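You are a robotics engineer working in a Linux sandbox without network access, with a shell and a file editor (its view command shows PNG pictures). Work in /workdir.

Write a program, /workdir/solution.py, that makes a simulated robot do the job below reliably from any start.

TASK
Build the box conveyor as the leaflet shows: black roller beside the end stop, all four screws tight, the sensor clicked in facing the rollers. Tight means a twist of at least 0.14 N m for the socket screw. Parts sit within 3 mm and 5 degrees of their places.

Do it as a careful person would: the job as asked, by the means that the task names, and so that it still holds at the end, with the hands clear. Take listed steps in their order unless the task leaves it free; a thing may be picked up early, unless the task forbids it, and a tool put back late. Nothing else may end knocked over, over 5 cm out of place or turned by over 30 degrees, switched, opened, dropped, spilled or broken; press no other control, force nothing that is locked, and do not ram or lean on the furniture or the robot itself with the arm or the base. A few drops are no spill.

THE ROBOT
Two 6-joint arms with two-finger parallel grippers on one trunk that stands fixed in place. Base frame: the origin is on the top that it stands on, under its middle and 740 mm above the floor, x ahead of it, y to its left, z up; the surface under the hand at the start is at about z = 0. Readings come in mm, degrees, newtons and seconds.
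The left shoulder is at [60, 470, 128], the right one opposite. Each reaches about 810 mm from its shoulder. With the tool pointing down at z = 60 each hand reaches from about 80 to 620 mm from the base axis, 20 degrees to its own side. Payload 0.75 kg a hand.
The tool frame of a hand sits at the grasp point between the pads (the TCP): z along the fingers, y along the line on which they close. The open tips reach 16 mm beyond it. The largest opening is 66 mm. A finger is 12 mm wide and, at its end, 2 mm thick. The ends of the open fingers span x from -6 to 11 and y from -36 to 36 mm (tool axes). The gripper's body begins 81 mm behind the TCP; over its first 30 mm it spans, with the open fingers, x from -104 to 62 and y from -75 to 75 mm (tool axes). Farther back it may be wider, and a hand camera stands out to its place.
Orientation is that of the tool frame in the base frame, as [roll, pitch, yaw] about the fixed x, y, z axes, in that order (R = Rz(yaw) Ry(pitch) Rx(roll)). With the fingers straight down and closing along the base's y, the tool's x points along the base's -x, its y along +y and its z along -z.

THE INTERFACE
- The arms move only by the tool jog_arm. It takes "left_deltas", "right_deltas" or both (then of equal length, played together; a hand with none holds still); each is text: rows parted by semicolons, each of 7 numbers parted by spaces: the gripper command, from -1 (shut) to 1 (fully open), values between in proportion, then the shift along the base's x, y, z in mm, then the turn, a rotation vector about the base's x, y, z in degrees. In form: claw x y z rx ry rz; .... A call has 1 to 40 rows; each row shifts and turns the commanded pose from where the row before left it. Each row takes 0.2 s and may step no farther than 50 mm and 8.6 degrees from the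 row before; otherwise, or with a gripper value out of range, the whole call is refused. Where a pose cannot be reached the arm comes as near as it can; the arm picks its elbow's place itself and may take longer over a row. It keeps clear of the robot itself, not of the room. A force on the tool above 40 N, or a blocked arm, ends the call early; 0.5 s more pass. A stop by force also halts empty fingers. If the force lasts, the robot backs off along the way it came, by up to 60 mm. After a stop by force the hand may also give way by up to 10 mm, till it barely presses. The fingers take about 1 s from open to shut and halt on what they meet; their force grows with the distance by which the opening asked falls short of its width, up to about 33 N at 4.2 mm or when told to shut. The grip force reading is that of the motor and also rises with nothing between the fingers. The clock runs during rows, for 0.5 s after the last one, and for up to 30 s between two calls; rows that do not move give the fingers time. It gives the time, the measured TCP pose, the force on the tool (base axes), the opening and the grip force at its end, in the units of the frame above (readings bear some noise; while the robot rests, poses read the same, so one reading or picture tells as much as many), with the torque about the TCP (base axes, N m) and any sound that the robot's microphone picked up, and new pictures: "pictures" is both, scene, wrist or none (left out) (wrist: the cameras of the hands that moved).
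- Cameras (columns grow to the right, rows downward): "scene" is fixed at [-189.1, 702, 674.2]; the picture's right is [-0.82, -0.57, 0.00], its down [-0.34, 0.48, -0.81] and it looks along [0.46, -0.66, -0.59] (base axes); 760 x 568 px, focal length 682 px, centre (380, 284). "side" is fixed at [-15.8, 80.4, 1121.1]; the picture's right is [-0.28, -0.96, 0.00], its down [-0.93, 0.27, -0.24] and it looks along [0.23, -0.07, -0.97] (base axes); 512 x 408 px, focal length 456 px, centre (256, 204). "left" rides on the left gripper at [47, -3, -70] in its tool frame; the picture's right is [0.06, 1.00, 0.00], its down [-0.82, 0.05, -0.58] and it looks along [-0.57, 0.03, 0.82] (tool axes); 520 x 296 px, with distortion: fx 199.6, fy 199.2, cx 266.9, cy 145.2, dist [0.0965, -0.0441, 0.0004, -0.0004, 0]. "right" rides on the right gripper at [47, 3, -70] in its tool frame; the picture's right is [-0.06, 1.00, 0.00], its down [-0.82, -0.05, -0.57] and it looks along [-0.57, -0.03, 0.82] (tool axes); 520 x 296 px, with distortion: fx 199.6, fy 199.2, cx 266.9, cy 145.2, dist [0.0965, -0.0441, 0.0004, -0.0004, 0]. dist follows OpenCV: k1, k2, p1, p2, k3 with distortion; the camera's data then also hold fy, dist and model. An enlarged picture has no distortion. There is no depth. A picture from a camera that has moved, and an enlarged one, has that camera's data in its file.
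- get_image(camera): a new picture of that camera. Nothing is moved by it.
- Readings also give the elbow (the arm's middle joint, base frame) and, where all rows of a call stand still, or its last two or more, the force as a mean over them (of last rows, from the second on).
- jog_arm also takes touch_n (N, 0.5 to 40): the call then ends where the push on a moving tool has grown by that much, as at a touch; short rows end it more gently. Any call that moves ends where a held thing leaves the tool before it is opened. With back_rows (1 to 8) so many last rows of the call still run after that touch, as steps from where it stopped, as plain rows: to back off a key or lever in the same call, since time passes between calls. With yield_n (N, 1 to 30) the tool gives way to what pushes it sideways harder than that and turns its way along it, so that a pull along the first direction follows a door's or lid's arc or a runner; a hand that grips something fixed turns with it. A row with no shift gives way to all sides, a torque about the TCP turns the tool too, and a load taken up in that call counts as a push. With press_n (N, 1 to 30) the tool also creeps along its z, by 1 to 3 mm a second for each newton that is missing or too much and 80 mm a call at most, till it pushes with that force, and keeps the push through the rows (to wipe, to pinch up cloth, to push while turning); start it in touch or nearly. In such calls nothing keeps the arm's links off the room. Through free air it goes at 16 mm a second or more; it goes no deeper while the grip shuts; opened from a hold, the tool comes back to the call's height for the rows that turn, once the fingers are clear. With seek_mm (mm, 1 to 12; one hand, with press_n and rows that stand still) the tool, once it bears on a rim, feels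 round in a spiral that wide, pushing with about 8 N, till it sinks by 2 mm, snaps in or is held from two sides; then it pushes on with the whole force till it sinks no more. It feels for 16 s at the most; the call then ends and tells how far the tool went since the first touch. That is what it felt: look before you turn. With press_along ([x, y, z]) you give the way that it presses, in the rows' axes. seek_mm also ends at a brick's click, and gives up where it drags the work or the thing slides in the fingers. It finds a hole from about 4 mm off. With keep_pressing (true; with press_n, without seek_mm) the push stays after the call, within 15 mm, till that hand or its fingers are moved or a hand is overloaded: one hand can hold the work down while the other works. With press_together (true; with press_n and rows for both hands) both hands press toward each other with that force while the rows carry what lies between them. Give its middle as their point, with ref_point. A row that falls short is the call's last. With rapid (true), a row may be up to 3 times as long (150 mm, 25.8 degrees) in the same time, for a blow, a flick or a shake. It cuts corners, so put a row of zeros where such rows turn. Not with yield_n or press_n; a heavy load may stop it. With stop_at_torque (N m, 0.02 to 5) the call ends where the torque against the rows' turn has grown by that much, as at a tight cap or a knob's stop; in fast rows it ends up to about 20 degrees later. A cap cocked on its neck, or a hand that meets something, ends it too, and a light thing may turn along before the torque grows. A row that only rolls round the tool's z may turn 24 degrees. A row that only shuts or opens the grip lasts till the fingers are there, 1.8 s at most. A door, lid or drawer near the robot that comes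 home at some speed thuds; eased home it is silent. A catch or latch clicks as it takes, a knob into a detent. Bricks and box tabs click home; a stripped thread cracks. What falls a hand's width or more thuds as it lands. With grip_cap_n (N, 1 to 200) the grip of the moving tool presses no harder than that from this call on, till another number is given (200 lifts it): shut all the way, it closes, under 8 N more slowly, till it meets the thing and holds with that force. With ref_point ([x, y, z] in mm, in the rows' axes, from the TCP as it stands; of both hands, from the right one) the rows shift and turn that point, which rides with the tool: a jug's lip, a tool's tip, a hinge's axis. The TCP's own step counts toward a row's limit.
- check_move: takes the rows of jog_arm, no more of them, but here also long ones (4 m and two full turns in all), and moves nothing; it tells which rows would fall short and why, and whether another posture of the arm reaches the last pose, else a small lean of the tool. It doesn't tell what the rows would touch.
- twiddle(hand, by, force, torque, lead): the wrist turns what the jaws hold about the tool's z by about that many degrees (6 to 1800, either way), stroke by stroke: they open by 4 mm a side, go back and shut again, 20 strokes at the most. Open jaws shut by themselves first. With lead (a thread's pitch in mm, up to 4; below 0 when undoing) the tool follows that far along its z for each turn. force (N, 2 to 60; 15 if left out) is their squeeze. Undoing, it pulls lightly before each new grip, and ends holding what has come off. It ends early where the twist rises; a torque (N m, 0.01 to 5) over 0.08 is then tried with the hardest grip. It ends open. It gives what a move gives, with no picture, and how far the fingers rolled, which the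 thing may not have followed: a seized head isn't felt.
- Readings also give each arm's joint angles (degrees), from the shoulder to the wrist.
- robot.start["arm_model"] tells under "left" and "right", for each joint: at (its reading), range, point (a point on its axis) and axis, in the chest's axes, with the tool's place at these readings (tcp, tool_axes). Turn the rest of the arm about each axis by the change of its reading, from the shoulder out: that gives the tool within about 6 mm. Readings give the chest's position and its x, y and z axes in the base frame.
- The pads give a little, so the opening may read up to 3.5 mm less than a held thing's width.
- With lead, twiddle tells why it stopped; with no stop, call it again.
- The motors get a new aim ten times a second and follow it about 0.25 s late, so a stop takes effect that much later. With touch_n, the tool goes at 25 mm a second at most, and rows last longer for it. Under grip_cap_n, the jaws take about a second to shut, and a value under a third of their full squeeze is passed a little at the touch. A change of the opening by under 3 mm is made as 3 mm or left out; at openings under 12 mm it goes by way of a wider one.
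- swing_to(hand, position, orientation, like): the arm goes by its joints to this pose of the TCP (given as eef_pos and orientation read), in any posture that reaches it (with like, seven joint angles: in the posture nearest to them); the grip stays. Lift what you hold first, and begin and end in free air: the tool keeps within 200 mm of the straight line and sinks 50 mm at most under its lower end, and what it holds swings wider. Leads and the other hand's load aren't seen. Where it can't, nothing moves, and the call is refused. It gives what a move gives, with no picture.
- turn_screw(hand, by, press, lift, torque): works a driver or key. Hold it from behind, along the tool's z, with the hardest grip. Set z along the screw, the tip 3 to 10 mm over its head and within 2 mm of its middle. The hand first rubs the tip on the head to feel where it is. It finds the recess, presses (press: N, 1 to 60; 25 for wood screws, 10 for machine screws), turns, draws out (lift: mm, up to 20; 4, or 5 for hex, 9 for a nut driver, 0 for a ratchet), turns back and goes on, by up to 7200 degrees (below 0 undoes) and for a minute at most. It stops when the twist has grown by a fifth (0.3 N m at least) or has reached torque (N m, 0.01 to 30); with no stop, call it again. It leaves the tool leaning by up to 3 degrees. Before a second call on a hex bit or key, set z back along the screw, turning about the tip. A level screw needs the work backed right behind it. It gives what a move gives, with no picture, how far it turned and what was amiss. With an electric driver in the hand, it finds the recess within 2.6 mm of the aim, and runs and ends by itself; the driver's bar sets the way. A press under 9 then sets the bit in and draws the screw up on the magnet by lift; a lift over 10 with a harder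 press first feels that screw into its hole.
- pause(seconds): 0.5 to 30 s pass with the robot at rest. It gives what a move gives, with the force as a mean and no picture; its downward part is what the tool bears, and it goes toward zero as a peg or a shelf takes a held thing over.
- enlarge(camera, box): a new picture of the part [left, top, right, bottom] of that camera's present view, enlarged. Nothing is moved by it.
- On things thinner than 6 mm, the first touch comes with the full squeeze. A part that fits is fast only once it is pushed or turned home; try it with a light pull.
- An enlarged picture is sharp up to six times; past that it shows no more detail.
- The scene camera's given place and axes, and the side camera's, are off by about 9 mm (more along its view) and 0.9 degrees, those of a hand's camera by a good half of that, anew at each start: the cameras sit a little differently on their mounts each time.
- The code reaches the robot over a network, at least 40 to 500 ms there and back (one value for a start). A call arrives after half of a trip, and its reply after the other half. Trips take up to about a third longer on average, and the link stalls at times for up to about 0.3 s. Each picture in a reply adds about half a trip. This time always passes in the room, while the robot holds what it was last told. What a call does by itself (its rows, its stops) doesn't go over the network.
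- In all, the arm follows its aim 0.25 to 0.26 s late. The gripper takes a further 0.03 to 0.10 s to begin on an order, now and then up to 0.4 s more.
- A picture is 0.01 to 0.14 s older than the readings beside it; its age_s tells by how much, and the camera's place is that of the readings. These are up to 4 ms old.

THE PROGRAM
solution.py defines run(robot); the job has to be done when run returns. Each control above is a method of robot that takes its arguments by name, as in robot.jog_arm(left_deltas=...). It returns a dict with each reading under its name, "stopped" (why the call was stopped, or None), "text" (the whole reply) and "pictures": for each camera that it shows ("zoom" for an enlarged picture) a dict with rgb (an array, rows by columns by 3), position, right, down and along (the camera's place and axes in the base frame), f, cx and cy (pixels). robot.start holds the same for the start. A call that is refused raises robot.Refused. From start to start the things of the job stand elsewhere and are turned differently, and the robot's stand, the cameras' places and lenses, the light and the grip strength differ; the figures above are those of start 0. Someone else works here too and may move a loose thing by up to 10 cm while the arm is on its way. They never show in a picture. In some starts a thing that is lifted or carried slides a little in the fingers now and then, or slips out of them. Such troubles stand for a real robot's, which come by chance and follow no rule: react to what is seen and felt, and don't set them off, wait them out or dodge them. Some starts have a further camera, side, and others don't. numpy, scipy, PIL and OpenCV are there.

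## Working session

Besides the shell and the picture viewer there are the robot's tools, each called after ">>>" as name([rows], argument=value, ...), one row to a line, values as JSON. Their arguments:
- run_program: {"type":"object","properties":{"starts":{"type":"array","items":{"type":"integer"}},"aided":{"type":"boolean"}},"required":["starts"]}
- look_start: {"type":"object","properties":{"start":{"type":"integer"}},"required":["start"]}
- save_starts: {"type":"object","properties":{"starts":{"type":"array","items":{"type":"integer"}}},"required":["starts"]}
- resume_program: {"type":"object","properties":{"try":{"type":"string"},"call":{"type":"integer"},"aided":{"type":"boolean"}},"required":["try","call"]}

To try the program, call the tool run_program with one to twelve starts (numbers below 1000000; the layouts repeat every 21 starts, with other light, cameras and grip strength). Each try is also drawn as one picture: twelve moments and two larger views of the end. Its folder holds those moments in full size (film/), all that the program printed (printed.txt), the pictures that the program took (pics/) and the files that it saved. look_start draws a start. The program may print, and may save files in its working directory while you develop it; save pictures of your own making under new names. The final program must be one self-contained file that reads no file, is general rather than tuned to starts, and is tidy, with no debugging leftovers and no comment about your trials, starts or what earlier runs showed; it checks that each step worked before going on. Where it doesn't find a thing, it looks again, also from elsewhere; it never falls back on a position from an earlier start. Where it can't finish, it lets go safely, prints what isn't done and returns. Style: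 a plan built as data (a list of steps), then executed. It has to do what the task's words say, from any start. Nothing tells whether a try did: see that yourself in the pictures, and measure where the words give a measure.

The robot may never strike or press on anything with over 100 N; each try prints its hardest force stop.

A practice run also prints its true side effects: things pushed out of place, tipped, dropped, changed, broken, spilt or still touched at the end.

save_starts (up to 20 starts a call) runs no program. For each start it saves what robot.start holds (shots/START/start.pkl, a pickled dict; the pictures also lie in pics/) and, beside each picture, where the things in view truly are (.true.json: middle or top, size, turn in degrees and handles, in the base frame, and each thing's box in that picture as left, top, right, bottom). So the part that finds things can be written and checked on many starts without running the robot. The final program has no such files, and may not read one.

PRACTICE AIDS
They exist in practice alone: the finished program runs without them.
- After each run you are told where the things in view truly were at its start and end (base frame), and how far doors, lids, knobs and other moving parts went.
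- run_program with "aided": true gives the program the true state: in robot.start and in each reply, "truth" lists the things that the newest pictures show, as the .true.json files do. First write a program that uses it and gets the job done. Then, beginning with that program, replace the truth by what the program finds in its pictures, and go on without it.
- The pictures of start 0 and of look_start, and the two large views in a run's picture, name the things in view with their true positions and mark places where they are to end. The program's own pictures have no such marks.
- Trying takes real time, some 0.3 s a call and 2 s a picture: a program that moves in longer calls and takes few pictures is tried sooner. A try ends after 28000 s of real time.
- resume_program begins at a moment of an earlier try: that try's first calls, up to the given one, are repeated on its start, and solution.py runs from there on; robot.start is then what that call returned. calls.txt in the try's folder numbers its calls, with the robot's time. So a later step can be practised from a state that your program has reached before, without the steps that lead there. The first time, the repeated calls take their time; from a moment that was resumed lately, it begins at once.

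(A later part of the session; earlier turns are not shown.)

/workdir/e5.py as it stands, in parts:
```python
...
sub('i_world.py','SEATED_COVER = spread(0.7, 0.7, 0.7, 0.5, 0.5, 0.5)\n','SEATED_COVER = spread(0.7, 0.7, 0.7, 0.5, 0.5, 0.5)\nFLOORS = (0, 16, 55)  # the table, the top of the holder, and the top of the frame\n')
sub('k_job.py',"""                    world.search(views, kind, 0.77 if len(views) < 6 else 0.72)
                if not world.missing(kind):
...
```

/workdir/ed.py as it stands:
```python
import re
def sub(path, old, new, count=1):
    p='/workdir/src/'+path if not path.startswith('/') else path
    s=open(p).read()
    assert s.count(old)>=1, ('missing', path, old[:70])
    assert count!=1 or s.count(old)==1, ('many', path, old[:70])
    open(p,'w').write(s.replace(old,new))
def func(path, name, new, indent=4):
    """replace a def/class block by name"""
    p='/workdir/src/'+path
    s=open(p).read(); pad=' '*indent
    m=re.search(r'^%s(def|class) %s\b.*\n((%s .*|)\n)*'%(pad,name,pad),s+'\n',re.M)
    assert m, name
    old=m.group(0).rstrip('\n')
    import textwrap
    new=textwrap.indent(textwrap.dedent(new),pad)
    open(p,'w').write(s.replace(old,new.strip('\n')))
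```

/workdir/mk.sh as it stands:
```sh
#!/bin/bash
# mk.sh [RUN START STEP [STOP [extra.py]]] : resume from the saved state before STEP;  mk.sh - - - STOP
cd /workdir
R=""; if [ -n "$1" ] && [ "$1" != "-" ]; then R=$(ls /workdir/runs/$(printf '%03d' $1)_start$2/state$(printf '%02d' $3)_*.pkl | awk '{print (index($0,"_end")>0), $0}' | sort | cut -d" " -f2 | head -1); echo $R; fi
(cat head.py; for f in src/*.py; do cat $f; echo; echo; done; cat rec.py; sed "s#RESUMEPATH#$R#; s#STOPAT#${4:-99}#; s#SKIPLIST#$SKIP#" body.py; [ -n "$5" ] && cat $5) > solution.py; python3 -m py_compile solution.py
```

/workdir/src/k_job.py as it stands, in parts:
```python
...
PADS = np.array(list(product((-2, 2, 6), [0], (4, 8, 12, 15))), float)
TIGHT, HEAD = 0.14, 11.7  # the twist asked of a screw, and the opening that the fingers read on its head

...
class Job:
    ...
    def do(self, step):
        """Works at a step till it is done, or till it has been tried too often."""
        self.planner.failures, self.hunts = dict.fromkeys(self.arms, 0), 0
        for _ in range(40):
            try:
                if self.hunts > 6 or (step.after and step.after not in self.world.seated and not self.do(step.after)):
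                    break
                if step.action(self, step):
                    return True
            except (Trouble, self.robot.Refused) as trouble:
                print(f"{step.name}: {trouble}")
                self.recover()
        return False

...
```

```bash
cd /workdir; cat src/j_plan.py; cat src/f_parts.py
```

```text
# ---------------------------------------------------------------- grasps and routes

BACK_OFF = 45.0
TABLE = Shape().box((-500, 1000), (-1000, 1000), (-50, -1.5)).solids


def down(yaw, pitch=0.0):
    """The tool pointing down; a positive pitch lifts the side of its camera."""
    return turn(z=yaw) @ turn(y=180 + pitch)


class Hold:
    """A way to hold a part: the tool's pose in the part's axes, the width gripped, and the opening on the way there."""

    def __init__(self, T, width, opening, cost):
        self.T, self.width, self.opening, self.cost = T, width, opening, cost


def allow(kind, T, depth, width, cost=0.0):
    """Adds holds that bring a point of the pads, so far from the fingers' ends, to the origin of T."""
    for spare, tight in ((15, 0.0), (8, 2.0)):
        kind.holds.append(Hold(T @ shift(-2.0, 0, depth - 16), width, width + spare, cost + tight))


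def list_holds():
    pitches = (-36, -24, -12, 0, 12, 24, 36)
    for kind in ROLLERS:
        kind.turns = [turn(x=roll) @ turn(z=yaw) for roll in range(0, 360, 10) for yaw in (0, 180)]
        for x, pitch in product((-26, -16, -6, 8, 22), pitches):
            hold = shift(x) @ down(0, pitch)
            unseen = apply(inv(hold), (-62, 0, 0))[0] - 42
            allow(kind, hold, 7, 2 * kind.radius, (x / 22) ** 2 + np.clip(unseen, 0, 4))
    for kind in (RAIL, END_STOP):
        kind.turns = [np.eye(4), turn(z=180)]
        kind.skews = [turn(x=roll) @ T for roll in (-17, -10, 10, 17) for T in kind.turns]
    for x, z, pitch in product((0, -8, 8, -18, 18, -30, 30), (-2, 0, 2), pitches):
        allow(RAIL, shift(x, 0, z + 5.5 * abs(np.sin(pitch * RAD))) @ down(0, pitch), 0, 26, (x / 5) ** 2 + z + 2)
    for x, z, pitch in product((0, -12, 12, -28, 28), (6, 10), pitches):
        allow(END_STOP, shift(x, 0, z) @ down(0, pitch), 6, 20, (x / 8) ** 2 + z / 4)
    for yaw, pitch in product((0, 180), range(-180, 180, 10)):
        for z in (0, 6, 12):
            allow(SENSOR, shift(z=z) @ down(yaw + 90, pitch), 6, 24, 3.0 * (10 < pitch < 50))
        allow(SENSOR, shift(0, -1.5, 10) @ down(yaw, pitch), 6, 23, 15)
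    SCREW.turns = [turn(z=yaw) for yaw in range(0, 360, 10)]
    for depth, pitch in product((3, 5), (-110, -95, -81, -65, -48, -40, -32, -20, 0, 20, 32, 40, 48, 65, 81, 95, 110)):
        allow(SCREW, shift(z=10) @ down(0, pitch), depth, 13, (5 - depth) / 2 + (pitch > 0) * 2)
    for kind in (SCREW, *ROLLERS):
        kind.skews = [T @ shift(y=y) for y in (-5, 5) for T in kind.turns]
    for lean, yaw, depth in product((81, 90), (0, 180), (2.5, 4)):
        allow(SCREW, turn(x=-lean) @ down(yaw), depth, 27.5, 3)
    for x, yaw, pitch in product((-50, -25, 0), (0, 180), pitches):
        allow(HOLDER, shift(x, 0, 9 + 5.5 * abs(np.sin(pitch * RAD))) @ down(yaw, pitch), 0, 36)


def strain(arm, tools):
    """How near the joints come to their limits at these poses; infinite beyond them."""
    q = arm.links.joints(tools) - arm.calibration.offsets()
    margin = np.minimum(q - JOINT_RANGES[:, 0], JOINT_RANGES[:, 1] - q)
    return np.where(margin.min(-1) < 0, np.inf, 3 * (np.clip(1 - margin / 18, 0, 1) ** 2).sum(-1))


def room_for(arm, tools, opening, solids, extra=np.zeros((0, 4)), far=20.0):
    """How far the hand (with extra balls) and the forearm stay from the solids at each of these poses."""
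    if len(tools) > 1000:
        return np.hstack([room_for(arm, half, opening, solids, extra, far) for half in np.array_split(tools, 2)])
    balls = np.vstack([hand_balls(opening), extra])
    centres = balls[:, :3] @ np.swapaxes(tools[:, :3, :3], 1, 2) + tools[:, None, :3, 3]
    q = arm.links.joints(tools)
    elbows, wrists = arm.links.elbows(q), tools[:, :3, 3] - arm.links.hand * tools[:, :3, 2]
    forearm = np.stack([elbows + share * (wrists - elbows) for share in (0, 0.3, 0.6, 0.8)], 1)
    radii, fingers = balls[:, 3] + 3 * (balls[:, 3] > 0), balls[:, 3] == 0
    groups = ((centres[:, fingers], 0.0), (centres[:, ~fingers], radii[~fingers]), (forearm, np.array([72.0, 45, 40, 40])))
    folding = arm.links.fold_room(arm.links.tools(q - arm.calibration.offsets()), opening)
    return np.min([folding] + [clearances(points, radius, solids, far).min(1) for points, radius in groups], 0)


def leaning(tools):
    """A cost for how far the tool leans, and for how far its fingers stand at different heights."""
    tilt, slant = np.degrees(np.arccos(np.clip(-tools[..., 2, 2], -1, 1))), np.degrees(np.arcsin(np.abs(tools[..., 2, 1]).clip(0, 1)))
    return np.where((tilt < 53) & (slant < 32), (tilt / 30) ** 2 + (slant / 12) ** 2, np.inf)


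def rate(arm, kind, holds, T, solids, given=0.0, most=900, picking=False):
    """For each hold of a part at T: the cost (added to the given one) of its best turn, and that turn."""
    turns = np.array(kind.turns + kind.skews * picking)
    tools = (T @ turns)[None] @ np.array([hold.T for hold in holds])[:, None]
    cost = leaning(tools) + np.reshape(given, (-1, 1))
    cost[:, len(kind.turns):] += 6
    chosen = np.nonzero(np.isfinite(cost))
    ways = np.array([tools[chosen], tools[chosen] @ shift(z=-BACK_OFF / 2), tools[chosen] @ shift(z=-BACK_OFF),
                     raised(tools[chosen], BACK_OFF / 2), raised(tools[chosen], BACK_OFF)])
    estimate = cost[chosen] + strain(arm, ways[::2]).max(0)
    best = np.argsort(estimate)[:min(most, np.isfinite(estimate).sum())]
    openings, final = np.array([holds[h].opening for h in chosen[0][best]]), np.full(cost.shape, np.inf)
    for opening in set(openings):
        each = best[openings == opening]
        poses = ways[:, each].reshape(-1, 4, 4)
        room = room_for(arm, poses, opening, solids, far=8.0).reshape(5, -1).min(0)
        room = np.minimum(room, 2 * room_for(arm, ways[0, each], opening, TABLE))
        final[chosen[0][each], chosen[1][each]] = np.where(room > 0.8, estimate[each] + 14 / np.clip(room, 0.8, 8) - 1.75, np.inf)
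    return final.min(1), turns[final.argmin(1)]


class Move:
    """A pick: which arm takes which thing how, and where it lays it down if it cannot bring it to its goal."""

    def __init__(self, cost=np.inf, arm=None, thing=None, hold=None, turn=None, spot=None):
        self.cost, self.arm, self.thing, self.hold, self.turn, self.spot = cost, arm, thing, hold, turn, spot

    def tool(self):
        return self.thing.T @ self.turn @ self.hold.T


class Planner:
    def __init__(self, world, arms):
        self.world, self.arms, self.chance = world, arms, np.random.default_rng(1)
        self.failures = dict.fromkeys(arms, 0)

    def burden(self, thing):
        """A cost for each hold of a thing: high if other parts lean on it, and mixed up if the fingers have missed it before."""
        lifted = np.array([apply(raised(thing.T, dz), thing.kind.spine) for dz in (12, 24)])
        others = [s for other in self.world.things if other is not thing and other.kind in PARTS for s in other.solids()]
        leant_on = clearances(lifted, 0.4 * thing.kind.radius, others).min(initial=1) < 0
        return 25.0 * leant_on + int(thing.misses) * self.chance.uniform(1, 9, len(thing.kind.holds))

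    def finals(self, kind, goal, solids):
        """For each arm, the cost of each hold at the goal; one that would merely set the part upright counts as a long detour."""
        base = np.array([hold.cost for hold in kind.holds])
        detour = base + 50 + 3 * leaning(goal @ np.array([hold.T for hold in kind.holds]))
        return {arm: np.minimum(rate(arm, kind, kind.holds, goal, solids, base + 4 * self.failures[arm])[0], detour) for arm in self.arms}

    def first_move(self, things, goal, aside, most=900):
        """The best way to bring one of these things to the goal, or to a spot from which it can get there."""
        kind, best, sources = things[0].kind, Move(), []
        base, finals = np.array([hold.cost for hold in kind.holds]), self.finals(kind, goal, self.world.solids(things))
        for thing, arm in product(things, self.arms):
            costs, turns = rate(arm, kind, kind.holds, thing.T, self.world.solids([thing]), base + self.burden(thing), most, True)
            sources.append((costs, arm, thing, turns))
            total = costs + np.where(finals[arm] - base < 50, finals[arm] - base, np.inf)
            if total.min() < best.cost and not aside:
                best = Move(total.min(), arm, thing, kind.holds[total.argmin()], turns[total.argmin()])
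        costs, arm, thing, turns = min(sources, key=lambda source: source[0].min())
        if best.cost > costs.min() + 18 and np.isfinite(costs.min()):
            cost, h, spot = self.relay(arm, kind, kind.holds, costs, finals, self.world.solids([thing]))
            if cost + 12 < best.cost:
                best = Move(cost, arm, thing, kind.holds[h], turns[h], spot)
        return self.first_move(things, goal, aside, 30000) if best.arm is None and most < 30000 else best

    def free_spots(self, kind, solids):
        """Some poses in which a part would lie on the bare table, each with a cost for how cramped it is there."""
        bare, count = self.world.bare, int(3000 + kind.length ** 2 / 5)
        green = cv2.erode((closed(bare.values.astype(np.float32), 2) > 0.6).astype(np.uint8), disc((kind.radius + 8) / bare.cell))
        turned = np.array([turn(z=yaw) @ rest for yaw in range(0, 360, 3) for rest in kind.rests[:1 if kind is SCREW else 3]])
        spots = self.chance.choice(turned, count)
        spots[:, :2, 3] = self.chance.uniform((90, -430), (480, 430), (count, 2))
        spines = kind.spine @ np.swapaxes(spots[:, :3, :3], 1, 2) + spots[:, None, :3, 3]
        column, row = np.moveaxis(np.clip(bare.cells(spines), 0, np.array(green.shape[::-1]) - 1), -1, 0)
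        on_top = green[row, column].all(1)
        room = clearances(spines[on_top], kind.radius, solids, 40.0).min(1)
        costs = (40 - room) / 8 + (100 - clearances(spines[on_top], kind.radius, self.world.room, 100.0).min(1)) / 25
        return zip(spots[on_top][room > 14], costs[room > 14])

    def relay(self, arm, kind, holds, costs, finals, solids):
        """The best free spot at which this arm can lay a part down so that an arm can take it on to its goal."""
        best, tried = (np.inf, 0, None), 0
        for spot, cramped in self.free_spots(kind, solids):
            first = rate(arm, kind, holds, spot, solids, costs, 10)[0] + cramped
            if first.min() < best[0]:
                second = min(rate(other, kind, kind.holds, spot, solids, finals[other], 10)[0].min() for other in self.arms)
                best, tried = min(best, (first.min() + min(second, 100), first.argmin(), spot), key=lambda b: b[0]), tried + 1
            if tried > (400 if best[0] > 50 else 150):
                break
        return best

    def handiest(self, kind, T, solids):
        """The cost, arm and hold of the easiest way to grip a thing at this pose."""
        costs = np.array([rate(arm, kind, kind.holds, T, solids)[0] for arm in self.arms])
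        a, h = np.unravel_index(costs.argmin(), costs.shape)
        return costs.min(), self.arms[a], kind.holds[h]

    def way_aside(self, holder, thing):
        """The shift of the screw holder that frees a thing best, or None if the holder is not in the way."""
        others = self.world.solids([thing, holder])
        rim = apply(holder.T, np.array(list(product(np.linspace(-98, 98, 15), (-34, 0, 34), [3]))))
        options = [(self.handiest(thing.kind, thing.T, others + holder.solids())[0] - 8, None)]
        for sweep in [shift(*rot(angle * Z)[0] * 36) for angle in range(0, 360, 30)]:
            if clearances(apply(sweep, rim)[None], 0.0, others + thing.solids()).min() > 8:
                options.append((self.handiest(thing.kind, thing.T, others + HOLDER.bulk.placed(sweep @ holder.T))[0], sweep))
        return min(options, key=lambda option: option[0])[1]

    def rake(self, thing, count=24000):
        """The best arm, pose of its shut fingers behind or on a thing (in the thing's axes), and shift by which to sweep it."""
        kind, solids, options = thing.kind, self.world.solids([thing]), []
        spine = apply(thing.T, kind.spine)
        point = spine[-1] if kind is SCREW else spine.mean(0)
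        high = [solid for solid in solids if solid[1][:, 2].max() > point[2]]
        angle, length, behind, *angles = self.chance.uniform((0, 15, 0, 0, 145, -30), (360, 35, 85, 360, 215, 30), (count, 6)).T
        way, tools = np.c_[np.cos(angle * RAD), np.sin(angle * RAD), 0 * angle], np.tile(np.eye(4), (count, 1, 1))
        tools[:, :3, :3] = Rotation.from_euler("ZYX", np.transpose(angles), degrees=True).as_matrix()
        tools[:, :3, 3] = point + np.outer(np.cos(behind * RAD), kind.radius * Z) - (kind.radius + 4) * np.sin(behind * RAD)[:, None] * way
        tools = tools @ shift(-2.4, 0, -16)
        ends = tools.copy()
        ends[:, :3, 3] += length[:, None] * way
        free = np.array([clearances(spine + (k * length[:, None] * way)[:, None], kind.radius, high).min(1) for k in (0.5, 1.3)])
        merit = behind / 3 + free[1] / 2 + length / 4 + 5 * np.abs((tools[:, :3, 0] * way).sum(1)) - leaning(tools) / 2
        for arm in self.arms:
            cost, room = np.where(free.min(0) > -2, -merit, np.inf), np.full(count, 12.0)
            for poses in (tools, ends, raised(tools, BACK_OFF), raised(ends, BACK_OFF)):
                left = np.flatnonzero(np.isfinite(cost) & (room > 1))
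                cost[left] += strain(arm, poses[left]) / 4
                left = left[np.isfinite(cost[left])]
                room[left] = np.minimum(room[left], room_for(arm, poses[left], 0.0, high, far=12.0))
            cost = np.where(room > 1, cost + 20 / np.maximum(room, 1), np.inf)
            for k in np.argsort(cost)[:min(8, np.isfinite(cost).sum())]:
                sweep = ends[k] @ inv(tools[k])
                options.append((cost[k] + min(self.handiest(kind, sweep @ thing.T, solids)[0], 45) / 2, arm, inv(thing.T) @ tools[k], sweep))
        if not options:
            raise Trouble(f"no hand can get at the {kind.name}")
        return min(options, key=lambda option: option[0])[1:]

    def route(self, arm, goal):
        """Joint angles of the lowest path to the goal that keeps the arm and its load clear."""
        start, solids, options = arm.tool, self.world.solids() + TABLE, []
        limits = JOINT_RANGES.T + arm.calibration.offsets()
        load = np.c_[apply(inv(arm.hold.T), arm.part.spine), np.full(len(arm.part.spine), arm.part.radius)] if arm.part else np.zeros((0, 4))
        for height, share in product((0, 120, 165, 215, 270), (0, 0.5, 1)):
            ups = [arm.links.drawn_in(raised(T, max(height - T[2, 3], 0)), 0) if height > T[2, 3] else T for T in (start, goal)]
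            q = arm.links.joints(np.array([start, ups[0]] + [arm.links.drawn_in(T, share) for T in ups if share] + [ups[1], goal]))
            q[1:-1] = np.clip(q[1:-1], np.minimum(limits[0], q[[0, -1]].min(0)), np.maximum(limits[1], q[[0, -1]].max(0)))
            tools = arm.links.tools(np.vstack([np.linspace(a, b, 2 + int(np.abs(b - a).max() / 2.5)) for a, b in zip(q, q[1:])]))
            room = room_for(arm, tools, arm.gap, solids, load, 30.0)
            need = np.minimum(*(room[k] + 0.3 * np.linalg.norm(tools[:, :3, 3] - tools[k, :3, 3], axis=1) for k in (0, -1))).clip(None, 22)
            options.append(((room - need).min(), arm.links.tools(q)))
            if options[-1][0] > -1:
                break
        return [arm.joints_for(T) for T in max(options, key=lambda option: option[0])[1][1:]]


list_holds()
# ---------------------------------------------------------------- the kit
# The frame's x runs towards the end stop, its y towards the sensor socket; its origin lies between the four screws.

WALL_TOP, END_WALL_TOP, SOCKET_TOP, FLOOR = 50.0, 39.8, 55.8, 5.8
SLOTS = np.arange(-150.0, 151.0, 50.0)
RAIL_LINE, SCREW_AT, PIN_AT = 68.9, 125.0, 75.0
SOCKET, END_WALL = (25.0, 98.0), 190.1
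LENS, ALONG_X = np.array([0, -13.4, 10]), turn(y=90)


def frame_wall(shape, side):
    """One of the two long walls: notches for the axles, pins and screw holes for a rail."""
    inner, back, outer = side * np.array([53.9, 61.85, 82.05])
    first, last, top, low, bevel = -177.8, 199.9, WALL_TOP, WALL_TOP - 14, WALL_TOP - 2
    shape.box((first, last), (inner, outer), (0, low), weight=0).box((first, last), (back, outer), (0, top), weight=0)
    shape.edge((first, outer, top), (last, outer, top), Z, side * Y)
    shape.edge((first, outer, 0), (last, outer, 0), -Z, side * Y, weight=0.2)
    shape.edge((first, inner, FLOOR), (180.2, inner, FLOOR), Z, -side * Y, weight=0.2)
    shape.edge((first, inner, FLOOR), (first, inner, top), -X, -side * Y, weight=0.5)
    for x, normal in ((first, -X), (last, X)):
        shape.edge((x, outer, top), (x, inner, top), Z, normal)
        shape.edge((x, outer, 0), (x, outer, top), normal, side * Y, weight=0.5)
    for a, b in zip(np.r_[first, SLOTS + 6.2], np.r_[SLOTS - 6.2, last]):
        shape.box((a, b), (inner, back), (0, top), weight=0)
        shape.box((max(a - 1.8, first), min(b + 1.8, last)), (inner, back), (0, bevel), weight=0)
        shape.edge((a, inner, top), (b, inner, top), Z, -side * Y)
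    for x in SLOTS:
        for k in (1, -1):
            slope = unit((-k, 0, 1))
            shape.edge((x + k * 6.2, inner, top), (x + k * 6.2, back, top), Z, slope)
            shape.edge((x + k * 4.4, inner, bevel), (x + k * 4.4, back, bevel), slope, -k * X)
            shape.edge((x + k * 4.4, inner, bevel), (x + k * 4.4, inner, low), -side * Y, -k * X)
        shape.edge((x - 4.4, inner, low), (x + 4.4, inner, low), Z, -side * Y)
        shape.edge((x - 6.2, back, top), (x + 6.2, back, top), Z, -side * Y)
    for k in (1, -1):
        shape.ring((k * SCREW_AT, side * RAIL_LINE, top), 4.2).ring((k * SCREW_AT, side * 30, 7.5), 4, weight=0.5)
        shape.cylinder(2.85, top, top + 8.3, 12, T=shift(k * PIN_AT, side * RAIL_LINE), creases=False)


def frame_shape():
    shape = Shape(0.05)
    for side in (1, -1):
        frame_wall(shape, side)
        shape.cylinder(3.75, END_WALL_TOP, END_WALL_TOP + 17, 12, T=shift(END_WALL, side * 30), creases=False)
        x = END_WALL + side * 9.85
        shape.edge((x, -53.9, END_WALL_TOP), (x, 53.9, END_WALL_TOP), Z, side * X)
    shape.box((180.25, 199.9), (-53.9, 53.9), (0, END_WALL_TOP), weight=0).box((-177.8, 199.9), (-54, 54), (0, FLOOR), weight=0)
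    shape.edge((-177.8, -53.9, FLOOR), (-177.8, 53.9, FLOOR), Z, -X, weight=0.5)
    shape.box((-18, 18), (-15.9, 15.9), (WALL_TOP - 14, SOCKET_TOP), T=shift(*SOCKET))
    mouth = np.c_[np.add(rectangle((-12.4, 12.4), (-10.9, 10.9)), SOCKET), np.full(4, SOCKET_TOP)]
    for a, b in zip(mouth, np.roll(mouth, -1, 0)):
        shape.edge(a, b, Z, Z)
    return shape


def frame_kind(seated=()):
    """The frame with the parts of these steps on it."""
    bulk = Shape().box((-178, 200), (54, 82), (0, WALL_TOP)).box((-178, 200), (-54, -82), (0, WALL_TOP))
    bulk.box((180, 200), (-54, 54), (0, END_WALL_TOP)).box((-178, 200), (-54, 54), (0, FLOOR))
    bulk.box((-18, 18), (-16, 16), (WALL_TOP - 14, SOCKET_TOP), T=shift(*SOCKET))
    for k, side in product((1, -1), (1, -1)):
        bulk.box((-3, 3), (-3, 3), (0, WALL_TOP + 8.5), T=shift(k * PIN_AT, side * RAIL_LINE))
    bulk.box((-4, 4), (-34, 34), (0, END_WALL_TOP + 17), T=shift(END_WALL))
    shape = frame_shape()
    for step in seated:
        bulk.join(step.kind.bulk, step.seat)
        if step.kind.length > 60:
            shape.join(step.kind.shape, step.seat, step.kind not in ROLLERS)
    return Kind("frame", shape, "plain", [], (40, 40, 0.2, 0.05, 0.05, 10), bulk=bulk)


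def finger_shape(gap):
    shape = Shape()
    for side in (1, -1):
        base, root, tip = (side * (gap / 2 + np.array(ys)) for ys in ((3.5, 25), (3.4, 18.6), (0.35, 2.0)))
        shape.prism(rectangle((-16, 18.1), root), -31, 16, upper=rectangle((-2.6, 7.5), tip), creases=False)
        shape.prism(rectangle((-27, 29), base), -48, -31, upper=rectangle((-18, 20), root), weight=0)
        shape.box((-27, 29), base, (-80, -48), weight=0)
    return shape


def roller_shape(fuzz):
    shape = Shape(fuzz).cylinder(13.9, -51.6, 51.6, T=ALONG_X, creases=False)
    return shape.cylinder(3.8, 51, 61, 12, T=ALONG_X, weight=2).cylinder(3.8, -61, -51, 12, T=ALONG_X, weight=2)


def bar_shape(length, width, height, holes):
    shape = Shape().box((-length / 2, length / 2), (-width / 2, width / 2), (-height / 2, height / 2), 2.5)
    for (x, radius), k, face in product(holes, (1, -1), (Z, -Z)):
        shape.ring(k * x * X + face * height / 2, radius, face, 2.5)
    return shape


def sensor_shape():
    shape = Shape().box((-11.9, 11.9), (-9.85, 9.85), (-19.8, 19.8), 1.5).cylinder(6.7, 9.85, 12.7, 16, T=shift(z=10) @ turn(x=90), creases=False, weight=2)
    return shape.ring(LENS, 4.3, -Y)


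def rest_shape(length):
    shape, ends = Shape(), (-length / 2, length / 2)
    return shape.box(ends, (-68, 68), (0, 6)).box(ends, (54, 64.4), (6, 27), weight=0.5).box(ends, (-54, -64.4), (6, 27), weight=0.5)


def holder_shape(berth):
    """The screw holder with the driver that stands in it, and a berth round the driver's handle."""
    shape = Shape().box((-98, 98), (-34, 34), (0, 6)).box((-98, 53), (-18, 18), (6, 16), weight=0.5)
    shape.box((53, 98), (-18, 18), (6, 42), weight=0.5).cylinder(3, 42, 60, 8, T=shift(77.5), weight=0)
    return shape.cylinder(14.3 + berth, 60, 126 + berth, 12, T=shift(77.5), creases=False, weight=0.5)


class Kind:
    """A kind of thing: its shape, its colour, the poses in which it may lie and how far these may be off."""

    def __init__(self, name, shape, layer, rests, sway, count=1, bulk=None, symmetry=180):
        self.name, self.shape, self.layer, self.rests, self.count = name, shape, layer, rests, count
        self.bulk, self.cover, self.symmetry = bulk or shape, spread(*sway), symmetry
        corners = np.vstack([c for _, c in self.bulk.solids])
        low, high = corners.min(0), corners.max(0)
        self.length, along = (high - low).max(), np.eye(3)[(high - low).argmax()]
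        self.radius = np.sort(high - low)[1] / 2
        self.spine = (low + high) / 2 + np.outer(np.linspace(-1, 1, 3 + int(self.length / 20)), along) * (self.length / 2 - 0.6 * self.radius)
        self.holds, self.turns, self.skews = [], [np.eye(4)], []

    def lowest(self, T):
        return min(corners[:, 2].min() for _, corners in self.shape.placed(T))

    def flat(self, T):
        """The nearest pose in which it lies flat on the table."""
        options = []
        for rest, turned in product(self.rests, self.turns):
            axis = np.cross((T @ turned)[:3, :3] @ rest[2, :3], Z)
            if (T @ turned)[2, :3] @ rest[2, :3] > 0:
                options.append((np.linalg.norm(axis), pose(T[:3, 3], rot(axis / RAD) @ T[:3, :3])))
        level = min(options, key=lambda option: option[0], default=(0, T))[1]
        return raised(level, -self.lowest(level))

    def lookalikes(self, T):
        """The poses that have about the same footprint as this one."""
        if self.name == "sensor":
            flips = [T @ turn(y=over) @ turn(z=roll) for over in (0, 180) for roll in (0, 90, 180, 270)]
            return [T] + [self.flat(each) if abs(self.lowest(T)) < 5 else each for each in flips[1:]]
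        angles = {"screw holder": (0, 180), "roller rest": (0, 90), "screw": (0, 180)}.get(self.name, (0,))
        slips = (0,) + (10, -10) * int(self.length > 130) + (SCREW_AT - PIN_AT, PIN_AT - SCREW_AT) * (self.name == "rail")
        return [pose(T[:3, 3], rot(angle * Z) @ T[:3, :3]) @ shift(slip) for angle in angles for slip in slips]


FLAT = (6, 6, 1.5, 0.4, 0.4, 3)
LEAFLET = Kind("leaflet", Shape().box((-206, 206), (0, 2), (0, 300), T=turn(x=-28)), "plain", [], (25, 15, 2, 0.5, 0.5, 4),
               bulk=Shape().prism([(0, 0), (170, 0), (170, 270), (143, 270)], -208, 208, T=pose(axes=np.c_[Y, Z, X])))
HOLDER = Kind("screw holder", holder_shape(0), "wood", [np.eye(4)], FLAT, bulk=holder_shape(6), symmetry=360)
ROLLER_RESTS = tuple(Kind("roller rest", rest_shape(length), "wood", [np.eye(4)], FLAT) for length in (188, 140))
RAIL_REST = Kind("rail rest", Shape().box((-92, 92), (-8.5, 8.5), (0, 4)).box((92, 108), (-46, 46), (0, 12))
                 .box((-108, -92), (-46, 46), (0, 12)), "wood", [np.eye(4)], FLAT)
STEEL_ROLLER = Kind("steel roller", roller_shape(1.0), "grey", [shift(z=19)], (4, 4, 2, 0.01, 3, 4), 6)
BLACK_ROLLER = Kind("black roller", roller_shape(0.25), "black", [shift(z=19)], (4, 4, 3, 0.01, 3, 4))
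RAIL = Kind("rail", bar_shape(340, 26, 14, ((PIN_AT, 3.2), (SCREW_AT, 4.5))), "blue", [shift(z=14)], (8, 6, 6, 6, 2, 3), 2)
END_STOP = Kind("end stop", bar_shape(100, 20, 32, ((30, 4.2),)), "yellow", [shift(z=16)], (6, 6, 3, 3, 3, 6))
SENSOR = Kind("sensor", sensor_shape(), "orange", [shift(z=12.5) @ turn(x=82), shift(z=20), shift(z=10) @ turn(x=-90),
                                                   shift(z=12) @ turn(y=90), shift(z=12) @ turn(y=-90), shift(z=20) @ turn(x=180)],
              (4, 4, 4, 4, 6, 5), bulk=Shape().box((-12, 12), (-13, 13), (-20, 20)))
SCREW = Kind("screw", Shape(0.07).cylinder(6.45, 6, 13.85, 16, creases=False).cylinder(3.7, -12.9, 6, 12, creases=False).ring(13.85 * Z, 3.4),
             "speck", [shift(z=5.5) @ turn(x=81), shift(z=18)], (4, 3, 3, 8, 12, 0.01), 4, symmetry=360)
LARGE = (RAIL, STEEL_ROLLER, BLACK_ROLLER, END_STOP, SENSOR, HOLDER, RAIL_REST, *ROLLER_RESTS)
ROLLERS = (STEEL_ROLLER, BLACK_ROLLER)
PARTS = (STEEL_ROLLER, BLACK_ROLLER, RAIL, SCREW, END_STOP, SENSOR)


def fitting(kind, above, entry, play, *ends):
    """How a part goes in: the heights over its seat where it is clear of the frame and where it enters,
    how far it may seem off when it is home, and the regions to look at."""
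    kind.above, kind.entry, kind.play = above, entry, play
    kind.ends = [np.array(list(product(*ranges)), float) for ranges in ends]


for roller in ROLLERS:
    fitting(roller, 24, 13.8, 5.0, ((42, 70), (-16, 16), (8, 30)), ((-42, -70), (-16, 16), (8, 30)))
fitting(RAIL, 8.5, 8.3, 3.0, ((60, 135), (-16, 16), (-7, 20)), ((-60, -135), (-16, 16), (-7, 20)))
fitting(SCREW, 14, 14, 3.5, ((-12, 12), (-12, 12), (0, 40)))
fitting(END_STOP, 17, 17, 3.0, ((20, 55), (-14, 14), (-16, 30)), ((-20, -55), (-14, 14), (-16, 30)))
fitting(SENSOR, 9, 8.8, 3.3, ((-18, 18), (-16, 16), (-5, 36)))
```

```bash
cd /workdir; rm -rf src_bak_041; cp -r src src_bak_041; cat > e1.py <<'EOF'
from ed import *
sub('k_job.py', '''            except (Trouble, self.robot.Refused) as trouble:
                print(f"{step.name}: {trouble}")
''', '''            except (Trouble, self.robot.Refused, *NOTHING_TO_FIT) as trouble:
                print(f"{step.name}: {trouble}")
''')
sub('k_job.py', '''TIGHT, HEAD = 0.14''', '''NOTHING_TO_FIT = (ValueError, IndexError, cv2.error)  # what a fit raises if a picture offers it nothing
TIGHT, HEAD = 0.14''')
EOF
PYTHONPATH=. python3 e1.py; ./mk.sh; grep -n NOTHING_TO solution.py
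```

```text
1640:NOTHING_TO_FIT = (ValueError, IndexError, cv2.error)  # what a fit raises if a picture offers it nothing
2136:            except (Trouble, self.robot.Refused, *NOTHING_TO_FIT) as trouble:
```

>>> run_program(starts=[67,68,76,79,82,63,80,73], aided=true)

```text
start 67: the program ran to its end; ended at 1492 s after 1223 calls; force stops 0; side effects: none; picture: runs/042_start67/film.png
truly, at the start (base frame, mm): steel roller middle [241.0, 489.0, 14.0], turned 166.0 degrees; steel roller middle [276.0, 327.0, 22.0], turned -87.0 degrees; steel roller middle [278.0, 279.0, 22.0], turned -87.0 degrees; steel roller middle [280.0, 231.0, 22.0], turned -87.0 degrees; steel roller middle [479.0, 348.0, 22.0], turned -73.0 degrees; steel roller middle [493.0, 302.0, 22.0], turned -73.0 degrees; brake roller middle [507.0, 257.0, 22.0], turned -73.0 degrees; guide rail middle [451.0, -6.0, 19.0], turned -101.0 degrees; guide rail middle [504.0, -8.0, 19.0], turned -102.0 degrees; end stop middle [408.0, -284.0, 16.0], turned 3.0 degrees; socket screw middle [303.0, -247.0, 5.0], turned 133.0 degrees; socket screw middle [365.0, -303.0, 10.0], turned -52.0 degrees; socket screw middle [316.0, -378.0, 18.0], turned -99.0 degrees; socket screw middle [310.0, -416.0, 18.0], turned -99.0 degrees; box sensor middle [473.0, -339.0, 11.0], turned -131.0 degrees; roller rest middle [277.0, 303.0, 14.0], turned -87.0 degrees
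truly, at the end (base frame, mm): steel roller middle [304.0, -115.0, 40.0], turned -90.0 degrees; steel roller middle [303.0, -65.0, 40.0], turned -90.0 degrees; steel roller middle [303.0, 35.0, 40.0], turned 90.0 degrees; steel roller middle [303.0, -15.0, 40.0], turned -90.0 degrees; steel roller middle [302.0, 85.0, 40.0], turned -90.0 degrees; steel roller middle [302.0, 135.0, 40.0], turned -90.0 degrees; brake roller middle [302.0, -165.0, 40.0], turned 90.0 degrees; guide rail middle [372.0, -15.0, 57.0], turned -90.0 degrees; guide rail middle [234.0, -15.0, 57.0], turned -90.0 degrees; end stop middle [303.0, -205.0, 56.0], turned -90.0 degrees; socket screw middle [234.0, -140.0, 58.0], turned -176.0 degrees; socket screw middle [234.0, 110.0, 58.0], turned -169.0 degrees; socket screw middle [372.0, -140.0, 58.0], turned 97.0 degrees; socket screw middle [372.0, 110.0, 58.0], turned 57.0 degrees; box sensor middle [399.0, -40.0, 66.0], turned -90.0 degrees; hex driver middle [305.0, -457.0, 65.0], turned -97.0 degrees
88 0 78 35 29 31 33 29 66 33 35 33 150 41 157 38 157 112 161 34 116 23 4

start 68: the program ran to its end; ended at 1756 s after 1247 calls; force stops 0; side effects: none; picture: runs/042_start68/film.png
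truly, at the start (base frame, mm): steel roller middle [367.0, 495.0, 14.0], turned 81.0 degrees; steel roller middle [253.0, 324.0, 22.0], turned -93.0 degrees; steel roller middle [250.0, 277.0, 22.0], turned -93.0 degrees; steel roller middle [248.0, 229.0, 22.0], turned -93.0 degrees; steel roller middle [430.0, 294.0, 22.0], turned -102.0 degrees; steel roller middle [420.0, 247.0, 22.0], turned -102.0 degrees; brake roller middle [410.0, 200.0, 22.0], turned -102.0 degrees; guide rail middle [458.0, -49.0, 19.0], turned -88.0 degrees; guide rail middle [518.0, -46.0, 19.0], turned -88.0 degrees; end stop middle [294.0, -313.0, 16.0], turned -87.0 degrees; socket screw middle [168.0, -176.0, 18.0], turned -86.0 degrees; socket screw middle [171.0, -213.0, 18.0], turned -86.0 degrees; socket screw middle [282.0, -408.0, 5.0], turned 151.0 degrees; socket screw middle [276.0, -505.0, 5.0], turned 2.0 degrees; box sensor middle [382.0, -375.0, 11.0], turned 96.0 degrees; roller rest middle [420.0, 247.0, 14.0], turned -102.0 degrees
truly, at the end (base frame, mm): steel roller middle [303.0, -115.0, 40.0], turned -90.0 degrees; steel roller middle [303.0, 35.0, 40.0], turned -90.0 degrees; steel roller middle [303.0, -15.0, 40.0], turned 90.0 degrees; steel roller middle [303.0, -65.0, 40.0], turned -90.0 degrees; steel roller middle [302.0, 135.0, 40.0], turned -90.0 degrees; steel roller middle [303.0, 85.0, 40.0], turned -90.0 degrees; brake roller middle [304.0, -165.0, 40.0], turned -90.0 degrees; guide rail middle [234.0, -15.0, 57.0], turned -90.0 degrees; guide rail middle [372.0, -15.0, 57.0], turned -90.0 degrees; end stop middle [303.0, -205.0, 56.0], turned -90.0 degrees; socket screw middle [372.0, -140.0, 58.0], turned -29.0 degrees; socket screw middle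 [372.0, 110.0, 58.0], turned 157.0 degrees; socket screw middle [234.0, -140.0, 58.0], turned -96.0 degrees; socket screw middle [234.0, 110.0, 58.0], turned -62.0 degrees; box sensor middle [399.0, -40.0, 66.0], turned -90.0 degrees; hex driver middle [180.0, -331.0, 65.0], turned -86.0 degrees
99 0 75 55 47 42 43 34 80 49 34 43 188 38 204 63 201 83 198 39 106 24 4

start 76: the program ran to its end; ended at 1509 s after 1202 calls; force stops 3, the hardest at 40 N; side effects: none; picture: runs/042_start76/film.png
truly, at the start (base frame, mm): steel roller middle [472.0, 512.0, 14.0], turned -92.0 degrees; steel roller middle [282.0, 378.0, 22.0], turned -89.0 degrees; steel roller middle [283.0, 330.0, 22.0], turned -89.0 degrees; steel roller middle [283.0, 282.0, 22.0], turned -89.0 degrees; steel roller middle [468.0, 377.0, 22.0], turned -101.0 degrees; steel roller middle [459.0, 330.0, 22.0], turned -101.0 degrees; brake roller middle [451.0, 283.0, 22.0], turned -101.0 degrees; guide rail middle [434.0, 41.0, 19.0], turned -91.0 degrees; guide rail middle [494.0, 40.0, 19.0], turned -91.0 degrees; end stop middle [368.0, -201.0, 16.0], turned -71.0 degrees; socket screw middle [304.0, -136.0, 11.0], turned 34.0 degrees; socket screw middle [206.0, -317.0, 18.0], turned -95.0 degrees; socket screw middle [202.0, -355.0, 18.0], turned -95.0 degrees; box sensor middle [510.0, -283.0, 11.0], turned 168.0 degrees; roller rest middle [283.0, 354.0, 14.0], turned -89.0 degrees; rail rest middle [464.0, 40.0, 6.0], turned -91.0 degrees
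truly, at the end (base frame, mm): steel roller middle [304.0, -65.0, 40.0], turned -90.0 degrees; steel roller middle [304.0, 135.0, 40.0], turned -90.0 degrees; steel roller middle [303.0, 85.0, 40.0], turned -90.0 degrees; steel roller middle [303.0, -15.0, 40.0], turned -90.0 degrees; steel roller middle [303.0, 35.0, 40.0], turned 90.0 degrees; steel roller middle [303.0, 185.0, 40.0], turned 90.0 degrees; brake roller middle [303.0, -115.0, 40.0], turned -90.0 degrees; guide rail middle [234.0, 35.0, 57.0], turned -90.0 degrees; guide rail middle [372.0, 35.0, 57.0], turned -90.0 degrees; end stop middle [303.0, -155.0, 56.0], turned -90.0 degrees; socket screw middle [372.0, 160.0, 58.0], turned -123.0 degrees; socket screw middle [372.0, -90.0, 58.0], turned -155.0 degrees; socket screw middle [234.0, -90.0, 58.0], turned -11.0 degrees; box sensor middle [399.0, 10.0, 66.0], turned -90.0 degrees; hex driver middle [198.0, -398.0, 65.0], turned -95.0 degrees; roller rest middle [282.0, 354.0, 14.0], turned -89.0 degrees
88 107 39 30 33 29 31 33 34 34 38 36 152 37 172 40 137 37 149 39 127 71 6

start 79: the program ran to its end; ended at 1631 s after 1267 calls; force stops 1, the hardest at 40 N; side effects: none; picture: runs/042_start79/film.png
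truly, at the start (base frame, mm): steel roller middle [412.0, 469.0, 14.0], turned -55.0 degrees; steel roller middle [239.0, 319.0, 22.0], turned -81.0 degrees; steel roller middle [247.0, 272.0, 22.0], turned -81.0 degrees; steel roller middle [290.0, 172.0, 20.0], turned -178.0 degrees; steel roller middle [511.0, 354.0, 22.0], turned -104.0 degrees; steel roller middle [499.0, 308.0, 22.0], turned -104.0 degrees; brake roller middle [487.0, 261.0, 22.0], turned -104.0 degrees; guide rail middle [447.0, -71.0, 19.0], turned -96.0 degrees; guide rail middle [507.0, -78.0, 19.0], turned -96.0 degrees; end stop middle [353.0, -330.0, 16.0], turned -75.0 degrees; socket screw middle [219.0, -311.0, 18.0], turned -85.0 degrees; socket screw middle [276.0, -249.0, 5.0], turned -171.0 degrees; socket screw middle [225.0, -386.0, 18.0], turned -85.0 degrees; socket screw middle [228.0, -424.0, 18.0], turned -85.0 degrees; box sensor middle [453.0, -380.0, 11.0], turned -77.0 degrees; rail rest middle [477.0, -74.0, 6.0], turned -96.0 degrees
truly, at the end (base frame, mm): steel roller middle [304.0, -65.0, 40.0], turned -90.0 degrees; steel roller middle [304.0, 35.0, 40.0], turned -90.0 degrees; steel roller middle [303.0, 85.0, 40.0], turned -90.0 degrees; steel roller middle [303.0, -115.0, 40.0], turned -90.0 degrees; steel roller middle [303.0, -15.0, 40.0], turned -90.0 degrees; steel roller middle [304.0, 135.0, 40.0], turned 90.0 degrees; brake roller middle [303.0, -165.0, 40.0], turned 90.0 degrees; guide rail middle [234.0, -15.0, 57.0], turned -90.0 degrees; guide rail middle [372.0, -15.0, 57.0], turned -90.0 degrees; end stop middle [303.0, -205.0, 56.0], turned 90.0 degrees; socket screw middle [372.0, -140.0, 58.0], turned 44.0 degrees; socket screw middle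 [234.0, -140.0, 58.0], turned -137.0 degrees; socket screw middle [234.0, 110.0, 58.0], turned 11.0 degrees; box sensor middle [399.0, -40.0, 66.0], turned -90.0 degrees; hex driver middle [232.0, -467.0, 65.0], turned -85.0 degrees; screw holder middle [225.0, -389.0, 21.0], turned -85.0 degrees
92 60 40 45 35 36 31 35 75 33 69 35 169 37 198 64 146 39 190 38 126 23 4

start 82: the program ran to its end; ended at 2116 s after 1319 calls; force stops 0; side effects: none; picture: runs/042_start82/film.png
truly, at the start (base frame, mm): steel roller middle [245.0, 513.0, 18.0], turned -44.0 degrees; steel roller middle [253.0, 430.0, 22.0], turned -90.0 degrees; steel roller middle [254.0, 382.0, 22.0], turned -90.0 degrees; steel roller middle [291.0, 229.0, 18.0], turned -163.0 degrees; steel roller middle [432.0, 423.0, 22.0], turned -78.0 degrees; steel roller middle [443.0, 376.0, 22.0], turned -78.0 degrees; brake roller middle [453.0, 329.0, 22.0], turned -78.0 degrees; guide rail middle [462.0, 74.0, 19.0], turned -90.0 degrees; guide rail middle [522.0, 74.0, 19.0], turned -90.0 degrees; end stop middle [304.0, -247.0, 16.0], turned -97.0 degrees; socket screw middle [264.0, -181.0, 5.0], turned -172.0 degrees; socket screw middle [137.0, -213.0, 18.0], turned -65.0 degrees; socket screw middle [153.0, -248.0, 18.0], turned -65.0 degrees; socket screw middle [170.0, -282.0, 18.0], turned -65.0 degrees; box sensor middle [395.0, -383.0, 11.0], turned 173.0 degrees; roller rest middle [443.0, 376.0, 14.0], turned -78.0 degrees
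truly, at the end (base frame, mm): steel roller middle [304.0, 85.0, 40.0], turned -90.0 degrees; steel roller middle [304.0, 135.0, 40.0], turned -90.0 degrees; steel roller middle [303.0, 185.0, 40.0], turned 90.0 degrees; steel roller middle [302.0, -65.0, 40.0], turned 90.0 degrees; steel roller middle [303.0, -15.0, 40.0], turned -90.0 degrees; steel roller middle [304.0, 35.0, 40.0], turned -90.0 degrees; brake roller middle [302.0, -115.0, 40.0], turned -90.0 degrees; guide rail middle [372.0, 35.0, 57.0], turned -90.0 degrees; guide rail middle [234.0, 35.0, 57.0], turned -90.0 degrees; end stop middle [303.0, -155.0, 56.0], turned -90.0 degrees; socket screw middle [234.0, 160.0, 58.0], turned -131.0 degrees; socket screw middle [372.0, 160.0, 58.0], turned -130.0 degrees; socket screw middle [372.0, -90.0, 58.0], turned 123.0 degrees; socket screw middle [234.0, -90.0, 58.0], turned 15.0 degrees; box sensor middle [399.0, 10.0, 66.0], turned -90.0 degrees; hex driver middle [187.0, -321.0, 65.0], turned -65.0 degrees
108 65 58 46 95 57 49 65 48 87 39 50 251 56 244 55 210 48 229 46 164 31 4

start 63: the program ran to its end; ended at 1578 s after 1237 calls; force stops 0; side effects: none; picture: runs/042_start63/film.png
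truly, at the start (base frame, mm): steel roller middle [296.0, 390.0, 14.0], turned 140.0 degrees; steel roller middle [126.0, 277.0, 22.0], turned -57.0 degrees; steel roller middle [152.0, 236.0, 22.0], turned -57.0 degrees; steel roller middle [178.0, 196.0, 22.0], turned -57.0 degrees; steel roller middle [430.0, 322.0, 18.0], turned -44.0 degrees; steel roller middle [426.0, 233.0, 22.0], turned -91.0 degrees; brake roller middle [426.0, 185.0, 22.0], turned -91.0 degrees; guide rail middle [253.0, -51.0, 13.0], turned -86.0 degrees; guide rail middle [423.0, -235.0, 17.0], turned 97.0 degrees; end stop middle [352.0, -367.0, 16.0], turned -165.0 degrees; socket screw middle [107.0, -245.0, 5.0], turned -143.0 degrees; socket screw middle [242.0, -274.0, 5.0], turned -145.0 degrees; socket screw middle [258.0, -453.0, 18.0], turned -94.0 degrees; socket screw middle [256.0, -491.0, 18.0], turned -94.0 degrees; box sensor middle [395.0, -466.0, 11.0], turned -73.0 degrees; rail rest middle [414.0, -91.0, 6.0], turned -93.0 degrees
truly, at the end (base frame, mm): steel roller middle [254.0, -115.0, 40.0], turned 90.0 degrees; steel roller middle [253.0, -15.0, 40.0], turned 90.0 degrees; steel roller middle [253.0, 35.0, 40.0], turned 90.0 degrees; steel roller middle [253.0, 85.0, 40.0], turned -90.0 degrees; steel roller middle [254.0, -165.0, 40.0], turned -90.0 degrees; steel roller middle [253.0, -65.0, 40.0], turned 90.0 degrees; brake roller middle [253.0, -215.0, 40.0], turned 90.0 degrees; guide rail middle [322.0, -65.0, 57.0], turned 90.0 degrees; guide rail middle [184.0, -65.0, 57.0], turned -90.0 degrees; end stop middle [253.0, -255.0, 56.0], turned -90.0 degrees; socket screw middle [184.0, -190.0, 58.0], turned 174.0 degrees; socket screw middle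 [322.0, -190.0, 58.0], turned -41.0 degrees; socket screw middle [322.0, 60.0, 58.0], turned -7.0 degrees; box sensor middle [349.0, -90.0, 66.0], turned -90.0 degrees; hex driver middle [253.0, -533.0, 65.0], turned -94.0 degrees; screw holder middle [258.0, -456.0, 21.0], turned -94.0 degrees
91 56 43 36 37 40 39 29 66 47 39 36 149 44 202 42 171 44 153 36 145 21 3

start 80: the program ran to its end; ended at 1940 s after 1304 calls; force stops 0; side effects: none; picture: runs/042_start80/film.png
truly, at the start (base frame, mm): steel roller middle [342.0, 487.0, 14.0], turned 45.0 degrees; steel roller middle [280.0, 334.0, 22.0], turned -90.0 degrees; steel roller middle [280.0, 286.0, 22.0], turned -90.0 degrees; steel roller middle [280.0, 238.0, 22.0], turned -90.0 degrees; steel roller middle [507.0, 365.0, 22.0], turned -117.0 degrees; steel roller middle [485.0, 323.0, 22.0], turned -117.0 degrees; brake roller middle [463.0, 280.0, 22.0], turned -117.0 degrees; guide rail middle [187.0, 33.0, 7.0], turned 96.0 degrees; guide rail middle [497.0, -25.0, 19.0], turned -92.0 degrees; end stop middle [409.0, -228.0, 16.0], turned -28.0 degrees; socket screw middle [172.0, -268.0, 18.0], turned -70.0 degrees; socket screw middle [185.0, -304.0, 18.0], turned -70.0 degrees; socket screw middle [198.0, -340.0, 18.0], turned -70.0 degrees; socket screw middle [197.0, -510.0, 5.0], turned 103.0 degrees; box sensor middle [499.0, -324.0, 11.0], turned 27.0 degrees; roller rest middle [280.0, 310.0, 14.0], turned -90.0 degrees
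truly, at the end (base frame, mm): steel roller middle [302.0, -115.0, 40.0], turned 90.0 degrees; steel roller middle [304.0, 85.0, 40.0], turned 90.0 degrees; steel roller middle [304.0, 135.0, 40.0], turned -90.0 degrees; steel roller middle [303.0, 35.0, 40.0], turned 90.0 degrees; steel roller middle [302.0, -15.0, 40.0], turned -90.0 degrees; steel roller middle [302.0, -65.0, 40.0], turned -90.0 degrees; brake roller middle [304.0, -165.0, 40.0], turned -90.0 degrees; guide rail middle [234.0, -15.0, 57.0], turned 90.0 degrees; guide rail middle [372.0, -15.0, 57.0], turned -90.0 degrees; end stop middle [303.0, -205.0, 56.0], turned -90.0 degrees; socket screw middle [372.0, -140.0, 58.0], turned -164.0 degrees; socket screw middle [234.0, -140.0, 58.0], turned 175.0 degrees; socket screw middle [372.0, 110.0, 58.0], turned -21.0 degrees; socket screw middle [234.0, 110.0, 58.0], turned -40.0 degrees; box sensor middle [399.0, -40.0, 66.0], turned -90.0 degrees; hex driver middle [225.0, -415.0, 65.0], turned -70.0 degrees
103 0 88 48 48 42 45 37 95 43 42 47 226 47 221 43 223 128 208 58 111 22 4

start 73: the program ran to its end; ended at 1414 s after 1265 calls; force stops 0; side effects: none; picture: runs/042_start73/film.png
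truly, at the start (base frame, mm): steel roller middle [351.0, 502.0, 14.0], turned 119.0 degrees; steel roller middle [280.0, 384.0, 22.0], turned -90.0 degrees; steel roller middle [280.0, 336.0, 22.0], turned -90.0 degrees; steel roller middle [210.0, 237.0, 14.0], turned 108.0 degrees; steel roller middle [487.0, 415.0, 22.0], turned -83.0 degrees; steel roller middle [492.0, 368.0, 22.0], turned -83.0 degrees; brake roller middle [462.0, 240.0, 14.0], turned 77.0 degrees; guide rail middle [455.0, 21.0, 19.0], turned -87.0 degrees; guide rail middle [515.0, 25.0, 19.0], turned -87.0 degrees; end stop middle [455.0, -240.0, 16.0], turned 12.0 degrees; socket screw middle [136.0, -238.0, 18.0], turned -64.0 degrees; socket screw middle [284.0, -177.0, 5.0], turned -141.0 degrees; socket screw middle [169.0, -306.0, 18.0], turned -64.0 degrees; socket screw middle [186.0, -340.0, 18.0], turned -64.0 degrees; box sensor middle [355.0, -444.0, 11.0], turned -95.0 degrees; roller rest middle [280.0, 360.0, 14.0], turned -90.0 degrees
truly, at the end (base frame, mm): steel roller middle [303.0, 185.0, 40.0], turned -90.0 degrees; steel roller middle [303.0, 135.0, 40.0], turned 90.0 degrees; steel roller middle [303.0, 85.0, 40.0], turned 90.0 degrees; steel roller middle [303.0, -65.0, 40.0], turned 90.0 degrees; steel roller middle [303.0, 35.0, 40.0], turned -90.0 degrees; steel roller middle [303.0, -15.0, 40.0], turned -90.0 degrees; brake roller middle [303.0, -115.0, 40.0], turned 90.0 degrees; guide rail middle [234.0, 35.0, 57.0], turned -90.0 degrees; guide rail middle [372.0, 35.0, 57.0], turned -90.0 degrees; end stop middle [303.0, -155.0, 56.0], turned -90.0 degrees; socket screw middle [372.0, -90.0, 58.0], turned -163.0 degrees; socket screw middle [234.0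, -90.0, 58.0], turned 67.0 degrees; box sensor middle [399.0, 10.0, 66.0], turned -90.0 degrees; hex driver middle [204.0, -379.0, 65.0], turned -64.0 degrees; roller rest middle [280.0, 361.0, 14.0], turned -90.0 degrees; screw holder middle [170.0, -310.0, 21.0], turned -64.0 degrees
85 0 59 27 37 43 30 29 26 40 30 38 166 37 158 35 131 95 167 32 110 24 4
```

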